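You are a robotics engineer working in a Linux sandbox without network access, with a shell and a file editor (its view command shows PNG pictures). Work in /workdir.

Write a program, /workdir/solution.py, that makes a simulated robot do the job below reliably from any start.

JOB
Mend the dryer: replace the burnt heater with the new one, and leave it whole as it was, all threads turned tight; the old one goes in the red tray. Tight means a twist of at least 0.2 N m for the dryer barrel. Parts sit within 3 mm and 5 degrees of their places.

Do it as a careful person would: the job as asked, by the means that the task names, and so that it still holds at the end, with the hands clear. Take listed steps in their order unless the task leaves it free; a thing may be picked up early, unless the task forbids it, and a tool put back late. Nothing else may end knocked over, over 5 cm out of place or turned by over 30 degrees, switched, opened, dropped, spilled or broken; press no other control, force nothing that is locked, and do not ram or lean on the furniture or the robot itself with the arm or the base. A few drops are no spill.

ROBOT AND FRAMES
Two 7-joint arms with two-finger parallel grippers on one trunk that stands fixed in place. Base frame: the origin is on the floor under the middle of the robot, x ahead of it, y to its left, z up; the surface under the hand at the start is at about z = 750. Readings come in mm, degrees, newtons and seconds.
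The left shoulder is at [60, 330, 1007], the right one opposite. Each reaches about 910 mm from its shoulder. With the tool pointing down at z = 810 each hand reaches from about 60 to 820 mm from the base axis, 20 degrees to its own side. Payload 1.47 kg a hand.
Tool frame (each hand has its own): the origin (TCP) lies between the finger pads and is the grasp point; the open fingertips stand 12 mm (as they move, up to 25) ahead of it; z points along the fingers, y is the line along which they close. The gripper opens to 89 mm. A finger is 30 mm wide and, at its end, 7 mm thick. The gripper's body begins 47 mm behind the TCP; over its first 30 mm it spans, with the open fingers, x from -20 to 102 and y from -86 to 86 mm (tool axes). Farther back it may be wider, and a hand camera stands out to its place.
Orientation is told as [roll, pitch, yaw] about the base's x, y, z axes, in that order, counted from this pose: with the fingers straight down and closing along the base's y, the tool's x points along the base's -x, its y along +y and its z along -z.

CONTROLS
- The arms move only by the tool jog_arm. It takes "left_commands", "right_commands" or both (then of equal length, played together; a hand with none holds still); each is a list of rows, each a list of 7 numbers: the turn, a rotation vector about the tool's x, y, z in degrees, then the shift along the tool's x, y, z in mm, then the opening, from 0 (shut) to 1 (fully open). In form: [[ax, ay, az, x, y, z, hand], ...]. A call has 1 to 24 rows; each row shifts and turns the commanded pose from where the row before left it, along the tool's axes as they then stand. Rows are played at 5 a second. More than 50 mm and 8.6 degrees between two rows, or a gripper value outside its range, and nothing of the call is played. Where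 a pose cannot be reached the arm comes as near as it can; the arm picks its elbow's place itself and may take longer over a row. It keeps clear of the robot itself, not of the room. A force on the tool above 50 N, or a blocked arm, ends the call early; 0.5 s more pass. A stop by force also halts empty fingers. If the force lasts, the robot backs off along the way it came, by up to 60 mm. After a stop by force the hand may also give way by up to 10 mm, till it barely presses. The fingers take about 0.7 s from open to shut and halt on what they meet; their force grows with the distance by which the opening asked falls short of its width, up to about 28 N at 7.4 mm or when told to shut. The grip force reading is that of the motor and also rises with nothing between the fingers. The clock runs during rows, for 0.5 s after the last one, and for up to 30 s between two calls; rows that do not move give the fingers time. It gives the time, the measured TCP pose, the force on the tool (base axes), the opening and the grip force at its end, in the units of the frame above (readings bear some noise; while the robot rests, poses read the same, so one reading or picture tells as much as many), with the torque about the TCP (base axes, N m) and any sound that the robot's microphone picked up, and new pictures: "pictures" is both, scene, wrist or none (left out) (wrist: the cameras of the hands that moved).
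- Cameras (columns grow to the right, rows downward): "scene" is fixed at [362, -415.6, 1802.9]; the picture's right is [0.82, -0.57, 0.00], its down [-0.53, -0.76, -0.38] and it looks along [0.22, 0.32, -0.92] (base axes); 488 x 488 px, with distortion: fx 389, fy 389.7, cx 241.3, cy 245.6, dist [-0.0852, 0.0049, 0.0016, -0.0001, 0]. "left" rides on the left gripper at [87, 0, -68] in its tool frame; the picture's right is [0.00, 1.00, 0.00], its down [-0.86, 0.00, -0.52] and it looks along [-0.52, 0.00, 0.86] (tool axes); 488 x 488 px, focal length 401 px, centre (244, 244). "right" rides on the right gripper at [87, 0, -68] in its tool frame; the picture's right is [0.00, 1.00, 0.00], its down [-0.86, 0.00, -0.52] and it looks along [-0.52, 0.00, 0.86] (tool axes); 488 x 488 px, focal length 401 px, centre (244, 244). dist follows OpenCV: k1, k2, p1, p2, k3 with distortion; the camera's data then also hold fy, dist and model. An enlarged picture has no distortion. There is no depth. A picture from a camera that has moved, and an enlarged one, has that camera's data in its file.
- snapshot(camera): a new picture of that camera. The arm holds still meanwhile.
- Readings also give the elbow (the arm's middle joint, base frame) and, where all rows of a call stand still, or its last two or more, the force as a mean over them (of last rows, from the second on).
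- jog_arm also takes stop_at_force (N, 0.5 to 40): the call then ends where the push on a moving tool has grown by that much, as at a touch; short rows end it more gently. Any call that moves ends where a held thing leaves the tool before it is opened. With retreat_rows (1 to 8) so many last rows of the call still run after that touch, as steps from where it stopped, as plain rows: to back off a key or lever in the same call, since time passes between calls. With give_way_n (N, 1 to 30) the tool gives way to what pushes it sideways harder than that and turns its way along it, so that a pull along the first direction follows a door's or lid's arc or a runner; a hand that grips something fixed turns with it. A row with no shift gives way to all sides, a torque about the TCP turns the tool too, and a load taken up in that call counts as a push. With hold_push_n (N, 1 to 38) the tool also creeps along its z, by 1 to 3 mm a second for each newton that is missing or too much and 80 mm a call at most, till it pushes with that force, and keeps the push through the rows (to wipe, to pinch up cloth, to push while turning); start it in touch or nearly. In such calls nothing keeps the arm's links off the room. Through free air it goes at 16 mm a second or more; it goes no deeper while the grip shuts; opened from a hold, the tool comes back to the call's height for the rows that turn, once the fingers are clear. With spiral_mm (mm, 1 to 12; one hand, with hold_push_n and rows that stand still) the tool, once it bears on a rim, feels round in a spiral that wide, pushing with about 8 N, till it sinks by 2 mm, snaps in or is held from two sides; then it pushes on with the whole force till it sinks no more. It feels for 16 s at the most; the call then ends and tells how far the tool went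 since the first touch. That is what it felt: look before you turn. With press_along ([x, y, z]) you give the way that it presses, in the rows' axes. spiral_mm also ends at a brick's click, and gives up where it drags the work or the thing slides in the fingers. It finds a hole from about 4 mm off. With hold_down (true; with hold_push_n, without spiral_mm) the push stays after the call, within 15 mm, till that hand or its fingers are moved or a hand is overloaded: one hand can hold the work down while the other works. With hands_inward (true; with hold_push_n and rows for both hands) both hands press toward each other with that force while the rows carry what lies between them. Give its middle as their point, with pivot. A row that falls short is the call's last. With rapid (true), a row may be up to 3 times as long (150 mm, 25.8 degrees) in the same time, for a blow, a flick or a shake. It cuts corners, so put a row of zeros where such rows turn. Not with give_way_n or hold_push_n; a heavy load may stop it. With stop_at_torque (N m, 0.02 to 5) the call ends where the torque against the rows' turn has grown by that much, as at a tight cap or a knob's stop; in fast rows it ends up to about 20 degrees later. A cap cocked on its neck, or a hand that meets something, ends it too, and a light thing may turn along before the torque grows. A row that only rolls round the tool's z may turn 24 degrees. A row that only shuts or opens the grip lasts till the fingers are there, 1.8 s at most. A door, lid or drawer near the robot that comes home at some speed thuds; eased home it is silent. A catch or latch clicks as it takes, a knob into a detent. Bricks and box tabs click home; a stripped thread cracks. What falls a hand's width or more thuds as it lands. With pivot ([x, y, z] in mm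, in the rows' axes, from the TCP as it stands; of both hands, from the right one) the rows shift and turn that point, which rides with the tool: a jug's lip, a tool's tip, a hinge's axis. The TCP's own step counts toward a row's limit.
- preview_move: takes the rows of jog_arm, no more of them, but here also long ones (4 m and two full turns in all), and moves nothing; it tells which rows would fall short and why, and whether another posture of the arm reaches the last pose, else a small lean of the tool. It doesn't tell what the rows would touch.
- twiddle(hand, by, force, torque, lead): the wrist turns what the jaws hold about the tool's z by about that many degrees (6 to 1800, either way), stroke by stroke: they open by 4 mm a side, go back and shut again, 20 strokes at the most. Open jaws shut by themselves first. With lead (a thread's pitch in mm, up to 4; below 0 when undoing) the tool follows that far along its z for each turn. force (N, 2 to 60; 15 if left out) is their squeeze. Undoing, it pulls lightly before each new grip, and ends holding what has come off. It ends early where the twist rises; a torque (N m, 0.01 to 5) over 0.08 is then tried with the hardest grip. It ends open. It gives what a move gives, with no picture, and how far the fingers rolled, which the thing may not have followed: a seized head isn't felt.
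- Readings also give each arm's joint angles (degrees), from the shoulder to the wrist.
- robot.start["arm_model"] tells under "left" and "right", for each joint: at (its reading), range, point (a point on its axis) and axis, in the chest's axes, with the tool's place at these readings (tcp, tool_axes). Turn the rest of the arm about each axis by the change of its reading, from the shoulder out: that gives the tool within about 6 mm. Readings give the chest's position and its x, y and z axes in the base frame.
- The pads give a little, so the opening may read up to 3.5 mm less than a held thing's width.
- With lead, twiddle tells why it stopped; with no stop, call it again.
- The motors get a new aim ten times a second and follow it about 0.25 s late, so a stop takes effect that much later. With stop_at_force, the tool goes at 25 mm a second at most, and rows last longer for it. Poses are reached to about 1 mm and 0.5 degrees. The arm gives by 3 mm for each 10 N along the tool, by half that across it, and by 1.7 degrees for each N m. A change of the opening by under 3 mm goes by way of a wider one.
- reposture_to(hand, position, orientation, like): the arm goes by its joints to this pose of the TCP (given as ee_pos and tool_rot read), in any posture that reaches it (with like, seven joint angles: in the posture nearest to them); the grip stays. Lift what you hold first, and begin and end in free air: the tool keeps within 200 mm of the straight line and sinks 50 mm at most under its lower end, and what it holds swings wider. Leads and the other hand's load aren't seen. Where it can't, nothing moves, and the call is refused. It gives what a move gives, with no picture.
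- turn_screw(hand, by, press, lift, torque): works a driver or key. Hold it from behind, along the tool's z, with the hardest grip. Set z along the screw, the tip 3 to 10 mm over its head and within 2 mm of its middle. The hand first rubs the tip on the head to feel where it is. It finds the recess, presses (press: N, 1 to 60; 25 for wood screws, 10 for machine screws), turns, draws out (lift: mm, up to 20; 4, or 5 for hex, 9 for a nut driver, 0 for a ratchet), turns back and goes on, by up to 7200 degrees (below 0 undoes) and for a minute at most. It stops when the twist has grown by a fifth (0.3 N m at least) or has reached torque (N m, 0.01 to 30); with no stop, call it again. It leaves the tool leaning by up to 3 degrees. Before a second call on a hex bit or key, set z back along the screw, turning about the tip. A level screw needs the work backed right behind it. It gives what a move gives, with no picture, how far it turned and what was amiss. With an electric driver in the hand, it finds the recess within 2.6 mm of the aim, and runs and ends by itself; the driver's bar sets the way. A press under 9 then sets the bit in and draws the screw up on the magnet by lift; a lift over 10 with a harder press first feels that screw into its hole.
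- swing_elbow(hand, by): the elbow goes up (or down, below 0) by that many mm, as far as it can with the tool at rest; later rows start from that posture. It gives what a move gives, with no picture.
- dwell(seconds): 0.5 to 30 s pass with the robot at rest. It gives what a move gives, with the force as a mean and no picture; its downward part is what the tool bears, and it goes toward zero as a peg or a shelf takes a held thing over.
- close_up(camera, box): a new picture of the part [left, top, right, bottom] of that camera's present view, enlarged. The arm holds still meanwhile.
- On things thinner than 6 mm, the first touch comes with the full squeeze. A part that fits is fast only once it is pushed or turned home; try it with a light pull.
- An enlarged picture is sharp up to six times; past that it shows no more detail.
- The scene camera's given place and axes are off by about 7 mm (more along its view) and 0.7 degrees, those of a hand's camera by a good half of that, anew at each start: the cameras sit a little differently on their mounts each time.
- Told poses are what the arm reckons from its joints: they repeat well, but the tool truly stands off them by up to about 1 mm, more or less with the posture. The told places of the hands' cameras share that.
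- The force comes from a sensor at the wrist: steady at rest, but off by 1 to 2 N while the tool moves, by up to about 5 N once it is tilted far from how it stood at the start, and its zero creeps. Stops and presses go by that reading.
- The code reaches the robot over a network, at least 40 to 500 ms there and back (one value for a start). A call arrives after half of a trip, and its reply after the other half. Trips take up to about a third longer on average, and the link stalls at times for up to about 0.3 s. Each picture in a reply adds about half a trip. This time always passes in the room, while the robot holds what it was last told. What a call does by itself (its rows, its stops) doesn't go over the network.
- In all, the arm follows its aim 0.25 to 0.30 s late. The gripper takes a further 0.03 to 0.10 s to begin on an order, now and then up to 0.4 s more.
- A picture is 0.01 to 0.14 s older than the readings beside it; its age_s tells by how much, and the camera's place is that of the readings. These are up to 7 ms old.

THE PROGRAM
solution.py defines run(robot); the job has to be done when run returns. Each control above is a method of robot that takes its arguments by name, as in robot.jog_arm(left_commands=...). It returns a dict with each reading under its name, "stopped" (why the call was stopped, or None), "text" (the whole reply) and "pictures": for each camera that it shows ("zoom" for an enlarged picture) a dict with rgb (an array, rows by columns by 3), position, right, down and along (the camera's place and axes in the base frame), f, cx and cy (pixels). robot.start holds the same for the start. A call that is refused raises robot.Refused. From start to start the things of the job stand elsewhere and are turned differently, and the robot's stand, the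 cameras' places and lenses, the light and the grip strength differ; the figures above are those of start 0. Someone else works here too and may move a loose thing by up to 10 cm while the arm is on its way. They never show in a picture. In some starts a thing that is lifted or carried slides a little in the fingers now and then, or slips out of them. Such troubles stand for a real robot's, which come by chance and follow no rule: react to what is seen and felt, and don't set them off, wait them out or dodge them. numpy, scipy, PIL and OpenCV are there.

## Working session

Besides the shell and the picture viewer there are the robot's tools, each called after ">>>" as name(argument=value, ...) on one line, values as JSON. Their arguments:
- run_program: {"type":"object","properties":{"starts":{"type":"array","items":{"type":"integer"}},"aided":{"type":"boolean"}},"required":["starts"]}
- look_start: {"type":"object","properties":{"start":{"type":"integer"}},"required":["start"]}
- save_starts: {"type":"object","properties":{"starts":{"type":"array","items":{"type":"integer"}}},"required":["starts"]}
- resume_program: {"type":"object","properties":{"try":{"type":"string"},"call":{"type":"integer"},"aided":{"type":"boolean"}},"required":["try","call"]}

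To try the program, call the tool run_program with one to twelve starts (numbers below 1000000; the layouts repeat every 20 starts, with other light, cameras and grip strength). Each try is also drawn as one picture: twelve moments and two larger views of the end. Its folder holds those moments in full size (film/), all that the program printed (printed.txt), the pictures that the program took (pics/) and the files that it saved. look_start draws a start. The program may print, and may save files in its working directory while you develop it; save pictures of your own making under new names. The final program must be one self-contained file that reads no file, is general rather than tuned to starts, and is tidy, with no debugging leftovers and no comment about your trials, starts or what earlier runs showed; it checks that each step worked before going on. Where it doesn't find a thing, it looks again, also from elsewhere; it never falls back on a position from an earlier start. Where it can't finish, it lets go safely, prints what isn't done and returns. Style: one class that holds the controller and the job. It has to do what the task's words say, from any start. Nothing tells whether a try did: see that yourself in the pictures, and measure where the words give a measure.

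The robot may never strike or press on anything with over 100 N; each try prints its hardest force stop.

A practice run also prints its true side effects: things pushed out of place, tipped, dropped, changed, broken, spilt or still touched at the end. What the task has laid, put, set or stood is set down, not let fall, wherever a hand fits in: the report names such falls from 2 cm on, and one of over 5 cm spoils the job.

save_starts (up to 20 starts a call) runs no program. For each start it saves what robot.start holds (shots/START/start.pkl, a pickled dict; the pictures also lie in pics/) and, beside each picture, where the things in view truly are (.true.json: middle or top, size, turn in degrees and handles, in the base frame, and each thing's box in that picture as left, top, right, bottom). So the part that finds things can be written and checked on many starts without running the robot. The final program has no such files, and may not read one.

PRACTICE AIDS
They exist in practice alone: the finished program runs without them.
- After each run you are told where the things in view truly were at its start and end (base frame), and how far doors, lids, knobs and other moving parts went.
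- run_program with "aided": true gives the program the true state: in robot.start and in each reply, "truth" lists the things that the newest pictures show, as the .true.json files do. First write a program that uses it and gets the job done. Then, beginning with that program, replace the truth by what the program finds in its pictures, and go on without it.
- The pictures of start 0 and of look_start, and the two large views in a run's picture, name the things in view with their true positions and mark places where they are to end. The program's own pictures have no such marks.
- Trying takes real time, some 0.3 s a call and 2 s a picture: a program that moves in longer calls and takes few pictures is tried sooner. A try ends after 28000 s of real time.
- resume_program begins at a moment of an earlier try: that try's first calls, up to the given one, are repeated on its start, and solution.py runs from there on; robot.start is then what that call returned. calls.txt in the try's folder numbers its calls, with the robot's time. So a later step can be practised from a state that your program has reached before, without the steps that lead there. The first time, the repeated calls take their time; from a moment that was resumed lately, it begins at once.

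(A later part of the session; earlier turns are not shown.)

```bash
cd /workdir/dev; ls; wc -l vis.py job.py hook.py; cat job.py
```

```text
build.sh
cal.pkl
dt.py
ed.py
hook.py
hook_v1.py
ik.py
job.py
job_v1.py
job_v2.py
lg.sh
lv.py
shp.py
sl.py
sm.py
t1.py
t10.py
t11.py
t12.py
t13.py
t14.py
t15.py
t16.py
t2.py
t3.py
t4.py
t5.py
t6.py
t7.py
t7b.py
t8.py
t9.py
vis.py
vis_v1.py
vis_v2.py
wide.pkl
  536 vis.py
  732 job.py
   93 hook.py
 1361 total


# ---------------------------------------------------------------- the job

THREAD_TURN, THREAD_RISE, STROKE = 1080.0, 6.0, 216.0
TIGHT = 0.42
TRAY_FLOOR = DESK + 4

SIDE = {"left": 1, "right": -1}
WORK_WINDING, SIDEWAYS_WINDING = 30.0, 100.0
POSTURE = [37, -34, -38, 121, -20, 87, -145]
HIGH = DESK + 335
TIPS = 23.0
WRIST_LENGTH, ARM_REACH = 247.0, 712.0
TO_TOOL = np.array([-1.0, 1.0, -1.0])
STILL = np.eye(4)


def droop(shape):
    """How far a part can slide down in the fingers before it leaves them."""
    return shape.height - shape.hold + TIPS


def grips(thing):
    """Hand poses that hold a standing part from above; a heater is held on two of its fins."""
    spins = range(90, 450, 60) if thing.shape.period == 60 else range(0, 360, 5)
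    return [thing.pose @ upright((0, 0, thing.shape.hold), spin) for spin in spins]


class DryerMender:
    """Replaces the dryer's heater.

    Hand poses are the tool's with z up and x ahead. A LookupError means that a
    thing is not where it should be, so that the step can be tried anew; a
    RuntimeError means that the job cannot go on.
    """

    def __init__(self, robot):
        self.robot = robot
        self.now = dict(robot.start)
        self.lens = {hand: robot.start["pictures"][hand] for hand in SIDE}
        self.camera_to_hand = {hand: np.linalg.inv(told_camera(self.lens[hand])) @ self.hand_pose(hand) for hand in SIDE}
        self.mount = {hand: np.eye(4) for hand in SIDE}
        self.opening = {hand: OPEN for hand in SIDE}
        self.held = {hand: None for hand in SIDE}
        self.grasp = {}
        self.things = {}
        self.jig = self.tray = self.axis = None

    # ------------------------------------------------------- what is where

    def note(self, shape, where, sure=True):
        self.things[shape.name] = SimpleNamespace(shape=shape, pose=where, sure=sure)

    def note_fallen(self, hand):
        """Remember the place under the hand as the first one to look at for the part that it held."""
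        shape, where = self.held[hand], self.held_pose(hand)
        z = np.clip(where[2, 3], shape.seat, max(self.stack_top(), shape.seat)) if apart(where, self.jig) < 40 else DESK
        self.note(shape, upright([*where[:2, 3], z], yaw_of(where)), sure=False)

    def on_dryer(self, where):
        return apart(where, self.jig) < 20 and where[2, 3] > DESK + 40

    def seated(self, thing, slack=2.0):
        return self.on_dryer(thing.pose) and abs(thing.pose[2, 3] - thing.shape.seat) < slack and tilt_of(thing.pose) < 3

    def askew(self, thing):
        """By how much a part on the dryer is turned from its place."""
        return wrap(yaw_of(thing.pose) - yaw_of(self.jig), thing.shape.period) if thing.shape.period else 0.0

    def in_tray(self, thing):
        x, y, z = np.abs(apply(np.linalg.inv(self.tray), middle_of(thing.shape, thing.pose)))
        return x < 52 and y < 37 and z < 33

    def stack_top(self):
        return max(hull(thing.shape, thing.pose)[:, 2].max() for thing in self.things.values() if self.on_dryer(thing.pose))

    def obstacles(self, but):
        """What is known to stand on the desk, as upright cylinders: x, y, radius, top."""
        posts = [(*self.jig[:2, 3], 34, BODY.seat), (*self.jig[:2, 3], 56, DESK + 42)]
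        posts += [(*apply(self.jig, (x, 0, 0))[:2], 42, DESK + 52) for x in (60, 100, 135)]
        posts += [(*apply(self.tray, np.add(a, np.subtract(b, a) * t))[:2], 8, DESK + 30)
                  for a, b in rim(68, 53, 0, 0) for t in np.linspace(0, 1, 12)]
        posts += [(*apply(thing.pose, (0, 0, thing.shape.height * t))[:2], thing.shape.radius,
                   hull(thing.shape, thing.pose)[:, 2].max())
                  for name, thing in self.things.items() if name != but.name for t in (0.1, 0.5, 0.9)]
        return np.array(posts)

    # -------------------------------------------------------------- motion

    def hand_pose(self, hand):
        turn = Rotation.from_euler("xyz", self.now[f"{hand}_tool_rot"], degrees=True)
        return pose(self.now[f"{hand}_ee_pos"], turn.as_rotvec(degrees=True))

    def held_pose(self, hand):
        return self.hand_pose(hand) @ self.grasp[hand]

    def holding(self, hand, where, above=0.0):
        """The hand pose that has the held part this far above a pose."""
        return shifted(where, (0, 0, above)) @ np.linalg.inv(self.grasp[hand])

    def load(self, hand):
        """Force and torque on the resting tool."""
        self.now.update(self.robot.dwell(seconds=0.5))
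        return np.array([self.now[f"{hand}_force"], self.now[f"{hand}_moment"]])

    def winding(self, hand, where):
        """How far a hand pose is rolled toward the side on which the wrist has room."""
        return (SIDE[hand] * yaw_of(where) + 50) % 360 - 50

    def work_pose(self, hand, position, winding=WORK_WINDING):
        return upright(position, SIDE[hand] * winding)

    def arm_span(self, hand, where):
        shoulder = apply(pose(self.now["chest position"]), (60, 330 * SIDE[hand], 0))
        return apply(where, (0, 0, WRIST_LENGTH)) - shoulder

    def overreach(self, hand, where):
        return np.linalg.norm(self.arm_span(hand, where)) - ARM_REACH

    def raised(self, hand, where, z):
        """The hand pose brought up to height z, or as near to that as the arm reaches."""
        span = self.arm_span(hand, where)
        room = np.sqrt(max(ARM_REACH ** 2 - span[0] ** 2 - span[1] ** 2, 0.0)) - span[2]
        return shifted(where, (0, 0, max(min(z - where[2, 3], room), 0.0)))

    def within_reach(self, hand, where):
        """The hand pose drawn toward the shoulder until the arm reaches it."""
        while self.overreach(hand, where) > -3:
            where = shifted(where, -5 * unit(self.arm_span(hand, where) * [1, 1, 0]))
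        return where

    def play(self, hand, steps, openings=(), **stops):
        """Play steps in the hand's own axes; tells whether something stopped them."""
        openings = [*openings, *[self.opening[hand]] * len(steps)]
        rows = [[*map(float, turn_of(step) * TO_TOOL), *map(float, step[:3, 3] * TO_TOOL), min(width / OPEN, 1.0)]
                for step, width in zip(steps, openings)]
        for first in range(0, len(rows), 24):
            self.now.update(self.robot.jog_arm(**{f"{hand}_commands": rows[first:first + 24]}, **stops))
            if self.now["stopped"]:
                break
        stopped = bool(self.now["stopped"])
        if self.held[hand] and stopped:
            self.load(hand)
        self.check_hold(hand)
        return stopped

    def check_hold(self, hand):
        shape = self.held[hand]
        if shape and self.now[f"{hand}_gripper_width"] < shape.width - 9:
            self.note_fallen(hand)
            self.set_fingers(hand, OPEN)
            raise LookupError(f"the {shape.name} left the fingers")

    def line(self, hand, start, goal, step):
        """Hand poses along the straight way between two; the wrist rolls on the side on which it has room."""
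        ends = [np.array([*where[:3, 3], *turn_of(where @ upright((0, 0, 0), -yaw_of(where)))[:2],
                          SIDE[hand] * self.winding(hand, where)]) for where in (start, goal)]
        span = ends[1] - ends[0]
        count = int(max(np.linalg.norm(span[:3]) / step, (np.linalg.norm(span[3:5]) + abs(span[5])) / 8)) + 1
        return [pose(way[:3], (*way[3:5], 0)) @ upright((0, 0, 0), way[5]) for way in np.linspace(*ends, count + 1)]

    def move(self, hand, goal, step=40.0, touch=None, via=()):
        """Go to a hand pose; with `touch` (N), tells whether a push that hard ended the move."""
        if self.overreach(hand, goal) > 4:
            raise RuntimeError(f"a place is out of the {hand} arm's reach")
        path = [self.hand_pose(hand)]
        for corner in [*via, goal]:
            path += self.line(hand, path[-1], corner, step)[1:]
        steps = [np.linalg.inv(a) @ b for a, b in zip(path, path[1:])]
        if touch and self.play(hand, steps, stop_at_force=touch):
            return True
        if not touch and self.play(hand, steps + [STILL] * 2):
            if self.held[hand]:
                self.check_grasp(hand)
            raise LookupError(f"the {hand} arm was stopped on its way")
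        miss = np.linalg.inv(goal) @ self.hand_pose(hand)
        if np.linalg.norm(miss[:3, 3]) > 12 or np.linalg.norm(turn_of(miss)) > 4:
            raise LookupError(f"the {hand} arm fell short of its goal")
        return False

    def settle(self, hand, goal):
        """Go to a hand pose and work off what the arm's friction leaves of the move."""
        for _ in range(3):
            self.move(hand, goal)
            miss = np.linalg.inv(goal) @ self.hand_pose(hand)
            if np.linalg.norm(miss[:2, 3]) < 0.5 and abs(miss[2, 3]) < 1.0 and tilt_of(miss) < 0.45:
                return

    def rise(self, hand, by, step=20.0):
        start = self.hand_pose(hand)
        self.move(hand, self.raised(hand, start, start[2, 3] + by) if by > 0 else shifted(start, (0, 0, by)), step)

    def safe_height(self, hand, where):
        """How high the hand has to travel: over all the work, but with a part only over what is near.

        A part is to clear that even if it slides to the fingertips.
        """
        shape = self.held[hand]
        hang = TIPS + 3 + (shape.height if shape else 25)
        if shape and tilt_of(where) < 10:
            posts = self.obstacles(shape)
            near = np.linalg.norm(posts[:, :2] - where[:2, 3], axis=1) < posts[:, 2] + 75
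            return max(posts[near, 3].max(initial=DESK) + hang, DESK + 95)
        return max([hull(thing.shape, thing.pose)[:, 2].max() + hang for thing in self.things.values()] + [DESK + 175])

    def travel(self, hand, goal):
        """Go to a hand pose over whatever stands in the way."""
        start = self.hand_pose(hand)
        far = apart(start, goal) > 20 or np.linalg.norm(turn_of(np.linalg.inv(start) @ goal)) > 20
        ways = self.line(hand, start, goal, 28.0) if far else []
        self.move(hand, goal, 32.0, via=[self.raised(hand, way, self.safe_height(hand, way)) for way in ways])

    def roll(self, hand, by, step=24.0, **stops):
        count = int(np.ceil(abs(by) / step))
        return self.play(hand, [upright((0, 0, 0), by / count)] * count, **stops)

    def set_fingers(self, hand, width, via=()):
        self.held[hand] = None
        self.opening[hand] = width
        if self.play(hand, [STILL] * (len(via) + 2), via):
            self.play(hand, [STILL] * 2)

    def grip(self, hand, shape, where):
        self.set_fingers(hand, 0, via=[shape.width + 5])
        if abs(self.now[f"{hand}_gripper_width"] - shape.width) > 6:
            self.set_fingers(hand, shape.width + 24)
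            raise LookupError(f"the fingers did not close on the {shape.name}")
        self.held[hand] = shape
        self.grasp[hand] = np.linalg.inv(self.hand_pose(hand)) @ where
        self.things.pop(shape.name, None)

    def release(self, hand):
        shape = self.held[hand]
        self.note(shape, self.held_pose(hand))
        self.set_fingers(hand, shape.width + 18, via=[shape.width + 3])

    def let_go(self, hand):
        """Open the fingers and draw them up off the part."""
        top = hull(self.held[hand], self.held_pose(hand))[:, 2].max()
        self.release(hand)
        self.rise(hand, top + 45 - self.hand_pose(hand)[2, 3])

    def rest(self, hand):
        """Bring the hand up, then out to its own side with the arm in its usual posture."""
        start = self.hand_pose(hand)
        if start[2, 3] < HIGH - 35:
            self.travel(hand, self.within_reach(hand, shifted(start, (0, 0, HIGH - start[2, 3]))))
        self.now.update(self.robot.reposture_to(hand=hand, position=[400, 420 * SIDE[hand], HIGH],
                                                orientation=[0, 0, WORK_WINDING * SIDE[hand]], like=POSTURE))
        self.check_hold(hand)

    # -------------------------------------------------------------- seeing

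    def look(self, hand, points=None):
        """A picture from the hand's camera: all of its view, or enlarged on some points."""
        box = [0, 0, SIZE, SIZE]
        if points is not None:
            lens = self.lens[hand]
            camera = self.hand_pose(hand) @ np.linalg.inv(self.camera_to_hand[hand]) @ self.mount[hand]
            whole = SimpleNamespace(camera=camera, f=lens["f"], centre=np.array([lens["cx"], lens["cy"]]))
            pixels = np.clip(project(whole, points)[0], 0, SIZE)
            side = int(np.clip(np.ptp(pixels, axis=0).max(), SIZE / 5, SIZE))
            left, top = np.clip((pixels.min(0) + pixels.max(0) - side) / 2, 0, SIZE - side).astype(int).tolist()
            box = [left, top, left + side, top + side]
        picture = self.robot.close_up(camera=hand, box=box)["pictures"]["zoom"]
        opening = self.held[hand].width if self.held[hand] else self.now[f"{hand}_gripper_width"]
        return make_view(picture, self.mount[hand], told_camera(picture) @ self.camera_to_hand[hand], opening)

    def overviews(self, hand, centre):
        """Wide views from high over the desk: of a spot, then of what lies around it."""
        for x, y in ((0, 0), (-110, 0), (60, 170), (60, -170), (-110, 170), (-110, -170), (0, 330), (0, -330)):
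            place = (max(centre[0] + x - 90, 280), centre[1] + y - SIDE[hand] * 35, HIGH)
            viewpoint = self.within_reach(hand, self.work_pose(hand, place))
            if SIDE[hand] * viewpoint[1, 3] > -160:
                self.travel(hand, viewpoint)
                if not self.held[hand] and self.opening[hand] < OPEN:
                    self.set_fingers(hand, OPEN)
                yield self.look(hand)

    def make_out(self, hand, shape, guesses, span, loose):
        """The best fit of a part, in any of its forms, near one of the guesses."""
        view = self.look(hand, np.concatenate([hull(shape, guess, span + 5) for guess in guesses]))
        forms = (SHIELD, TUBE) if shape.name == SHIELD.name else (shape,)
        return likeliest(find_near(view, form, guess, span, loose) for form in forms for guess in guesses)

    def inspect(self, hand, shape, guess, loose):
        """Measure a part from close above, from several sides if need be; None if it is not near the guess."""
        fits = []
        for winding in (0, 40, 120, 200):
            place = [*middle_of(shape, guess)[:2], hull(shape, guess)[:, 2].max() + 45]
            viewpoint = self.within_reach(hand, self.work_pose(hand, place, WORK_WINDING + winding))
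            while self.clearance(viewpoint, shape, OPEN) < 12:
                viewpoint = self.within_reach(hand, shifted(viewpoint, (0, 0, 10)))
< truncated lines 336-471 >
...avel(hand, goal @ pose((0, 0, way)))
        self.set_fingers(hand, shape.width + 24)
        found = None
        if not self.move(hand, goal @ pose((0, 0, 3)), 4.0, touch=4):
            self.settle(hand, goal)
            found = find_held(self.look(hand, hull(shape, thing.pose, 12)), shape, thing.pose)
        if not found or found.support < 0.5 or np.linalg.norm(found.pose[:3, 3] - thing.pose[:3, 3]) > 5:
            self.rise(hand, way + 15)
            raise LookupError(f"the {shape.name} is not between the fingers")
        self.grip(hand, shape, found.pose)

    def pick(self, hand, thing):
        """Grip a part from above and lift it clear of what it stands on."""
        if lies(thing.pose):
            thing = self.stand_up(hand, thing)
        shape, on_dryer = thing.shape, self.on_dryer(thing.pose)
        if shape is BARREL and on_dryer and thing.pose[2, 3] < BARREL.seat + THREAD_RISE + 3:
            self.unscrew(hand, thing)
        else:
            self.close_on(hand, thing, grips(thing))
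        if on_dryer and shape.name == SHIELD.name and self.on_dryer(self.things[BURNT.name].pose):
            self.shed_burnt_heater(hand)
        top = self.stack_top() if on_dryer else thing.pose[2, 3]
        self.rise(hand, top + 30 - self.held_pose(hand)[2, 3], 10.0)
        self.check_grasp(hand)

    def stand_up(self, hand, thing):
        """Take a lying part across its waist, leaning toward its top, and stand it on its foot."""
        shape = thing.shape
        spot = self.free_spot(hand, shape)
        along = thing.pose[:3, 2]
        waist = apply(thing.pose, (0, 0, max(0.57 * shape.height, 36)))
        waist[2] = max(waist[2], hull(shape, thing.pose)[:, 2].min() + TIPS + 7)
        heading = np.degrees(np.arctan2(-along[1], -along[0]))
        self.close_on(hand, thing, [upright(waist, heading) @ pose(turn=(0, 70 - tilt_of(thing.pose), 0))])
        self.rise(hand, 45, 10.0)
        self.check_grasp(hand)
        self.rest(hand)
        self.set_down(hand, spot)
        self.rest(hand)
        thing = self.locate(hand, shape)
        if lies(thing.pose):
            raise LookupError(f"the {shape.name} fell over")
        return thing

    def shed_burnt_heater(self, hand):
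        """Raise the shield a little and rock it until the heater, which may come along, is back on its seat."""
        heater = self.things[BURNT.name].pose
        self.rise(hand, 8.0, 2.0)
        for turn in (4, -8, 8, -8, 8, -4):
            if flange_is_down(self.look(hand, hull(BURNT, heater, 15)), heater[:3, 3]):
                return
            self.roll(hand, turn, 2.0)

    def carry_over(self, hand, targets, above=0.0):
        """Bring the held part well over the best of these poses, all at one place; gives that pose."""
        goal = self.best_hand_pose(hand, self.held[hand], [self.holding(hand, target) for target in targets])
        target = goal @ self.grasp[hand]
        self.travel(hand, self.raised(hand, goal, goal[2, 3] + above + droop(self.held[hand]) + 5))
        self.check_grasp(hand)
        return target

    def set_down(self, hand, spot):
        """Stand the held part on a level spot, feeling for it."""
        shape = self.held[hand]
        target = self.carry_over(hand, [upright(spot, yaw) for yaw in range(0, 360, 5)])
        touched = (self.move(hand, self.holding(hand, target, 14), 4.0, touch=4)
                   or self.move(hand, self.holding(hand, target, -6), 2.0, touch=3))
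        if not touched or abs(self.check_grasp(hand)[2, 3] - spot[2]) > 4:
            raise LookupError(f"the {shape.name} found no footing")
        self.bed_down(hand, spot[2])

    def bed_down(self, hand, z):
        """Let go of a part that stands at height z.

        The pads catch the grille of a shield that slides; it is first pressed back into the shield.
        """
        slide = self.hand_pose(hand)[2, 3] - z - self.held[hand].hold
        if self.held[hand] is SHIELD and slide > 6:
            self.play(hand, [pose((0, 0, -1))] * round(slide + 4), stop_at_force=35)
            self.rise(hand, 5.0)
        self.grasp[hand] = np.linalg.inv(self.hand_pose(hand)) @ upright([*self.held_pose(hand)[:2, 3], z],
                                                                         yaw_of(self.held_pose(hand)))
        self.let_go(hand)

    def put_aside(self, hand):
        """Put down whatever the fingers hold, without relying on how it sits in them."""
        shape = self.held[hand]
        spot = self.free_spot(hand, shape)
        lowest = self.work_pose(hand, spot + (0, 0, TIPS + 2))
        self.travel(hand, shifted(lowest, (0, 0, shape.height + 10)))
        if not self.move(hand, lowest, 2.0, touch=3) and shape is SHIELD:
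            self.held[hand] = GRILLE
        self.grasp[hand] = pose()
        self.bed_down(hand, DESK)

    def feel_ledge(self, hand, unloaded):
        """Press lightly, and tell from the torque on which side the held part's rim is caught."""
        start = self.hand_pose(hand)
        for _ in range(3):
            self.rise(hand, -2.0)
            force, torque = self.load(hand) - unloaded
            if force[2] > 2:
                break
        self.move(hand, shifted(start, (0, 0, 2)))
        return unit(np.array([-torque[1], torque[0], 0.0])) if force[2] > 2 else np.zeros(3)

    def fit_on(self, hand, z, slack):
        """Lower the held part over the dryer's axis to height z, edging off every ledge that it meets."""
        shape = self.held[hand]
        entry = self.stack_top() - z
        yaws = yaw_of(self.jig) + np.arange(0, 360, shape.period or 5)
        target = self.carry_over(hand, [upright([*self.axis, z], yaw) for yaw in yaws], entry)
        self.move(hand, self.holding(hand, target, entry + 12), 4.0, touch=4)
        self.settle(hand, self.holding(hand, target, entry + 9))
        self.check_grasp(hand)
        self.settle(hand, self.holding(hand, target, entry + 4))
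        unloaded, aim = self.load(hand), target
        for _ in range(12):
            self.move(hand, self.holding(hand, aim, -5), 2.0, touch=4)
            where = self.check_grasp(hand)
            above = where[2, 3] - z
            if above < slack:
                return
            offset = where[:3, 3] - target[:3, 3] + 0.7 * self.feel_ledge(hand, unloaded)
            aim = shifted(target, np.clip(offset * [1, 1, 0], -2.5, 2.5))
            self.settle(hand, self.holding(hand, aim, above + 2))
        raise LookupError(f"the {shape.name} does not go onto its seat")

    def install(self, hand, shape):
        """Get a part onto its seat on the dryer, wherever it is now, after a look at what goes under it."""
        if not self.things[shape.name].sure:
            self.locate(hand, shape)
        if shape is not GRILLE and not self.on_dryer(self.things[shape.name].pose):
            if shape is HEATER:
                self.calibrate(hand, BODY, upright([*self.axis, BODY.seat], yaw_of(self.jig)))
            else:
                self.install(hand, SHIELD if shape is BARREL else HEATER)
        thing = self.locate(hand, shape)
        if shape is BARREL:
            self.pick(hand, thing)
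            self.fit_on(hand, BARREL.seat + THREAD_RISE, 1.5)
            self.tighten(hand)
            thing = self.locate(hand, shape)
        elif not self.seated(thing):
            self.pick(hand, thing)
            self.fit_on(hand, shape.seat, 1.8)
            self.rise(hand, -3.0)
            self.bed_down(hand, shape.seat)
            thing = self.locate(hand, shape)
        if self.seated(thing) and abs(self.askew(thing)) > 3:
            self.close_on(hand, thing, grips(thing))
            self.rise(hand, 2.5)
            self.roll(hand, -self.askew(thing), 2.0)
            self.rise(hand, -3.0)
            self.let_go(hand)
            thing = self.locate(hand, shape)
        if not self.seated(thing):
            raise LookupError(f"the {shape.name} does not sit on the dryer")
        self.axis = thing.pose[:2, 3]
        if thing.shape is TUBE:
            self.install(hand, GRILLE)

    def regrip_barrel(self, hand, winding, z):
        """Let go of the barrel, whose foot is now at height z, and take it again with the hand wound anew."""
        where = upright([*self.axis, z], yaw_of(self.held_pose(hand)))
        self.release(hand)
        self.roll(hand, SIDE[hand] * (winding - self.winding(hand, self.hand_pose(hand))))
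        self.move(hand, self.work_pose(hand, where[:3, 3] + (0, 0, BARREL.hold), winding))
        self.grip(hand, BARREL, where)

    def unscrew(self, hand, barrel):
        """Turn the barrel back until a light pull no longer brings the dryer's weight along."""
        z, top = barrel.pose[2, 3], BARREL.seat + THREAD_RISE
        self.axis = barrel.pose[:2, 3]
        unloaded = self.load(hand)
        self.close_on(hand, barrel, [self.work_pose(hand, barrel.pose[:3, 3] + (0, 0, BARREL.hold), WORK_WINDING + STROKE)])
        for _ in range(round(2 * THREAD_TURN / STROKE)):
            self.roll(hand, STROKE)
            z = min(z + THREAD_RISE * STROKE / THREAD_TURN, top)
            if z > top - 0.6:
                self.roll(hand, 20)
                self.rise(hand, 5.0, 2.0)
                if (self.load(hand) - unloaded)[0, 2] > -2.6:
                    return
                self.rise(hand, -5.0, 2.0)
            self.regrip_barrel(hand, WORK_WINDING + STROKE, z)
        self.let_go(hand)
        raise RuntimeError("the barrel does not come off its thread")

    def tighten(self, hand):
        """Screw the held barrel down: briskly at first, slowly near the end, and last by measured twist."""
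        turned, zero = 0.0, self.load(hand)[1, 2]
        for _ in range(round(2 * THREAD_TURN / STROKE)):
            before = self.winding(hand, self.hand_pose(hand))
            self.rise(hand, -1.2)
            brisk = float(np.clip(THREAD_TURN - 50 - turned, 0, STROKE))
            felt = brisk > 0 and self.roll(hand, -brisk, stop_at_torque=0.15)
            felt = felt or (brisk < STROKE and self.roll(hand, brisk - STROKE, 4.0, stop_at_torque=0.15))
            felt = felt or self.load(hand)[1, 2] - zero > 0.08
            while felt and self.winding(hand, self.hand_pose(hand)) < 275:
                self.roll(hand, -3.0)
                if self.load(hand)[1, 2] - zero > TIGHT:
                    return self.let_go(hand)
            turned += self.winding(hand, self.hand_pose(hand)) - before
            self.regrip_barrel(hand, WORK_WINDING, BARREL.seat + THREAD_RISE * max(1 - turned / THREAD_TURN, 0))
        self.let_go(hand)
        raise LookupError("the barrel does not tighten")

    # --------------------------------------------------------------- steps

    def find_dryer(self, hand):
        for wide in self.overviews(hand, (530, 0)):
            for guess in rough_poses(wide, BARREL, upright((0, 0, BARREL.seat))):
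                found = self.make_out(hand, BARREL, [guess], 24, False)
                if found.support > 0.58:
                    plates = [upright([*found.pose[:2, 3], DESK], yaw) for yaw in range(0, 360, 2)]
                    plate = best_fit(wide, JIG, best_of(wide, JIG, plates, 3), [3, 3, 0, 0, 0, 3], (4, 3, 2, 1, 0.6))
                    if plate.support > 0.2:
                        return found, plate
        raise RuntimeError("the dryer is nowhere to be seen")

    def survey(self, hand):
        for either in SIDE:
            self.rest(either)
        barrel, plate = self.find_dryer(hand)
        self.note(BARREL, barrel.pose)
        self.calibrate(hand, BARREL, upright([*barrel.pose[:2, 3], BARREL.seat]))
        self.jig = upright([*self.axis, DESK], yaw_of(plate.pose))
        for shape in (BODY, BURNT, SHIELD, BARREL):
            self.note(shape, upright([*self.axis, shape.seat], yaw_of(self.jig)))
        self.locate_tray(hand, self.axis + (40, -250))

    def take_off(self, hand, shape):
        """Get a part off the dryer and stand it on the desk."""
        known = self.things[shape.name]
        spot = self.free_spot(hand, shape) if known.sure and self.on_dryer(known.pose) else None
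        thing = self.locate(hand, shape)
        if apart(thing.pose, self.jig) < 150 or lies(thing.pose):
            spot = self.free_spot(hand, shape) if spot is None else spot
            self.pick(hand, thing)
            self.set_down(hand, spot)

    def discard_burnt_heater(self, hand):
        self.locate_tray(hand, self.tray[:2, 3])
        thing = self.locate(hand, BURNT)
        if not (self.in_tray(thing) and lies(thing.pose)):
            self.pick(hand, thing)
            self.set_down(hand, self.tray[:3, 3] + (0, 0, TRAY_FLOOR - DESK))
            self.locate_tray(hand, self.tray[:2, 3])
            if not self.in_tray(self.locate(hand, BURNT)):
                raise LookupError("the burnt heater is not in the tray")
        self.rest(hand)

    def fit_new_heater(self, hand):
        if HEATER.name not in self.things:
            self.note(HEATER, upright([*(self.axis + (40, 250)), DESK]), sure=False)
        self.install(hand, HEATER)
        self.rest(hand)

    def clear(self, hand):
        if self.held[hand]:
            self.put_aside(hand)
        self.rest(hand)

    def attempt(self, hand, step, *arguments):
        """Do a step, anew with an empty hand each time that a thing was not where it should be."""
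        for failures in range(5):
            try:
                if failures:
                    self.clear(hand)
                return step(hand, *arguments)
            except LookupError:
                if failures == 4:
                    raise

    def withdraw(self):
        """Leave both hands empty and clear of the work, as far as they can be."""
        for hand in SIDE:
            try:
                self.clear(hand)
            except (LookupError, RuntimeError, self.robot.Refused) as trouble:
                print(f"The {hand} hand is not clear, because {trouble}.")

    def run(self):
        steps = [("find the dryer and the tray", "right", self.survey),
                 ("take off the barrel", "right", self.take_off, BARREL),
                 ("take off the heat shield", "right", self.take_off, SHIELD),
                 ("put the burnt heater in the red tray", "right", self.discard_burnt_heater),
                 ("fit the new heater", "left", self.fit_new_heater),
                 ("refit the heat shield and its grille", "right", self.install, SHIELD),
                 ("screw the barrel on tight", "right", self.install, BARREL)]
        for index, (_, *step) in enumerate(steps):
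            try:
                self.attempt(*step)
            except (LookupError, RuntimeError, self.robot.Refused) as trouble:
                print(f"Stopped because {trouble}. Not done: " + "; ".join(step[0] for step in steps[index:]) + ".")
                break
        self.withdraw()


def run(robot):
    DryerMender(robot).run()
```

```bash
cd /workdir/dev; sed -n 325,475p job.py
```

```text
        if found is None:
            inspected = (self.inspect(hand, rough.shape, rough.pose, True)
                         for rough in self.sightings(hand, known.shape, known.pose[:3, 3]))
            found = next(filter(None, inspected), None)
        if found is None:
            raise RuntimeError(f"the {shape.name} is nowhere to be seen")
        self.note(found.shape, found.pose)
        if found.shape is SHIELD:
            self.things.pop(GRILLE.name, None)
        if found.shape is TUBE and GRILLE.name not in self.things:
            self.note(GRILLE, upright([*found.pose[:2, 3], DESK]), sure=False)
        return found

    def locate_tray(self, hand, centre):
        for wide in self.overviews(hand, centre):
            found = find_tray(wide)
            if found.support > 0.6:
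                self.tray = found.pose
                return
        raise RuntimeError("the red tray is nowhere to be seen")

    def calibrate(self, hand, shape, guess):
        """Find how the camera truly sits on the hand, from views all round a shape on the dryer."""
        views, places = [], []
        for above, winding in ((110, 0), (40, 0), (40, 105), (40, 210)):
            low = self.work_pose(hand, guess[:3, 3] + (0, 0, shape.height + 40), WORK_WINDING + winding)
            goal = self.raised(hand, low, shape.seat + shape.height + above)
            if winding:
                self.roll(hand, SIDE[hand] * 105)
            self.travel(hand, goal)
            view = self.look(hand, hull(shape, guess, 25))
            found = likeliest(find_standing(view, shape, shifted(guess, (0, 0, dz)), 20) for dz in (-12, -4, 4, 12))
            if found.support < 0.45:
                raise LookupError(f"the {hand} camera does not make out the {shape.name}")
            views.append(view)
            places.append(found.pose[:3, 3] - (0, 0, shape.seat))
            if len(views) == 1:
                guess = shifted(found.pose, (0, 0, shape.seat - found.pose[2, 3]))
        slopes = np.vstack([np.hstack([-view.told[:3, :3], np.eye(3)[:, :2]]) for view in views])
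        rough = np.linalg.lstsq(slopes, np.concatenate(places), rcond=None)[0]
        found = fit(views, shape, upright([*rough[3:], shape.seat], yaw_of(guess)),
                    [2, 2, 0, 0, 0, 2 if shape.period else 0], mount=self.mount[hand] @ pose(rough[:3]))
        if found.support < 0.55:
            raise LookupError(f"the {hand} camera's views of the {shape.name} do not agree")
        self.mount[hand] = found.mount
        self.axis = found.pose[:2, 3]

    def check_grasp(self, hand):
        """Measure anew how the held part sits in the fingers; gives its pose."""
        shape, guess = self.held[hand], self.held_pose(hand)
        view = self.look(hand, hull(shape, shifted(guess, (0, 0, -8)), 12))
        found = find_held(view, shape, guess)
        grasp = np.linalg.inv(view.hand) @ found.pose
        if found.support < 0.5 or (shape is SHIELD and -grasp[2, 3] > shape.height):
            self.note_fallen(hand)
            raise LookupError(f"the {shape.name} is not safe in the fingers")
        self.grasp[hand] = grasp
        return found.pose

    # ------------------------------------------------------------ planning

    def clearance(self, where, shape, opening):
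        """Least distance of the open gripper, and of the way its fingers close, from all but one part."""
        finger = [(y, -TIPS) for y in np.linspace(shape.width / 2, opening / 2 + 8, 4)] + [(opening / 2 + 30, 15)]
        corners = [(x, side * y, z) for x in (-15, 0, 15) for side in (-1, 1) for y, z in finger]
        corners += [(x, y, 45) for x in (20, -20, -60, -102) for y in (-86, -43, 0, 43, 86)] + [(-125, 0, 50)]
        corners += [(45, y, z) for y in (-45, 0, 45) for z in (100, 150, 200, 250)]
        points, posts = apply(where, corners)[:, None], self.obstacles(shape)
        aside = np.linalg.norm(points[..., :2] - posts[:, :2], axis=2) - posts[:, 2]
        return np.maximum(aside, points[..., 2] - posts[:, 3]).min()

    def best_hand_pose(self, hand, shape, choices):
        """Of hand poses that all serve, the one best for the wrist, the reach and the things around."""
        def cost(where):
            winding = self.winding(hand, where)
            room = np.inf if self.on_dryer(where) else self.clearance(where, shape, shape.width + 24)
            return (abs(winding - (SIDEWAYS_WINDING if lies(where) else WORK_WINDING)) + 30 * max(-winding, winding - 275, 0)
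                    + 20 * max(15 - room, 0) + 100 * max(self.overreach(hand, where), 0))
        return min(choices, key=cost)

    def free_spot(self, hand, shape):
        """A bare place on the desk, on the hand's own side of the dryer, to stand a part on."""
        wish = self.jig[:3, 3] + (-85, 250 * SIDE[hand], 0)
        posts = self.obstacles(BODY)
        spots = [wish + (x, y, 0) for x in range(-45, 121, 15) for y in range(-210, 211, 15)]
        spots = [spot for spot in spots
                 if (np.linalg.norm(spot[:2] - posts[:, :2], axis=1) - posts[:, 2]).min() > 55
                 and self.overreach(hand, upright(spot + (0, 0, 230))) < -15
                 and self.clearance(self.work_pose(hand, spot + (0, 0, shape.hold)), shape, shape.width + 24) > 22]
        for wide in self.overviews(hand, wish):
            if self.held[hand]:
                wide.blockers = [(self.held[hand], self.held_pose(hand))]
            shares = clutter(wide, spots, 62)
            if len(spots) and shares.min() < 0.1:
                return min(zip(spots, shares), key=lambda item: np.linalg.norm(item[0] - wish) + 3000 * item[1])[0]
        raise RuntimeError("there is no free place on the desk")

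    # ------------------------------------------------------------ handling

    def close_on(self, hand, thing, choices):
        """Lower the open hand over a part, to the best of these hand poses, and grip it."""
        shape, goal = thing.shape, self.best_hand_pose(hand, thing.shape, choices)
        if not self.on_dryer(goal) and self.clearance(goal, shape, shape.width + 24) < -4:
            raise RuntimeError(f"there is no room for the fingers round the {shape.name}")
        way = hull(shape, thing.pose)[:, 2].max() + TIPS + 8 - goal[2, 3]
        self.travel(hand, goal @ pose((0, 0, way)))
        self.set_fingers(hand, shape.width + 24)
        found = None
        if not self.move(hand, goal @ pose((0, 0, 3)), 4.0, touch=4):
            self.settle(hand, goal)
            found = find_held(self.look(hand, hull(shape, thing.pose, 12)), shape, thing.pose)
        if not found or found.support < 0.5 or np.linalg.norm(found.pose[:3, 3] - thing.pose[:3, 3]) > 5:
            self.rise(hand, way + 15)
            raise LookupError(f"the {shape.name} is not between the fingers")
        self.grip(hand, shape, found.pose)

    def pick(self, hand, thing):
        """Grip a part from above and lift it clear of what it stands on."""
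        if lies(thing.pose):
            thing = self.stand_up(hand, thing)
        shape, on_dryer = thing.shape, self.on_dryer(thing.pose)
        if shape is BARREL and on_dryer and thing.pose[2, 3] < BARREL.seat + THREAD_RISE + 3:
            self.unscrew(hand, thing)
        else:
            self.close_on(hand, thing, grips(thing))
        if on_dryer and shape.name == SHIELD.name and self.on_dryer(self.things[BURNT.name].pose):
            self.shed_burnt_heater(hand)
        top = self.stack_top() if on_dryer else thing.pose[2, 3]
        self.rise(hand, top + 30 - self.held_pose(hand)[2, 3], 10.0)
        self.check_grasp(hand)

    def stand_up(self, hand, thing):
        """Take a lying part across its waist, leaning toward its top, and stand it on its foot."""
        shape = thing.shape
        spot = self.free_spot(hand, shape)
        along = thing.pose[:3, 2]
        waist = apply(thing.pose, (0, 0, max(0.57 * shape.height, 36)))
        waist[2] = max(waist[2], hull(shape, thing.pose)[:, 2].min() + TIPS + 7)
        heading = np.degrees(np.arctan2(-along[1], -along[0]))
        self.close_on(hand, thing, [upright(waist, heading) @ pose(turn=(0, 70 - tilt_of(thing.pose), 0))])
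        self.rise(hand, 45, 10.0)
        self.check_grasp(hand)
        self.rest(hand)
        self.set_down(hand, spot)
        self.rest(hand)
        thing = self.locate(hand, shape)
        if lies(thing.pose):
            raise LookupError(f"the {shape.name} fell over")
        return thing

    def shed_burnt_heater(self, hand):
```

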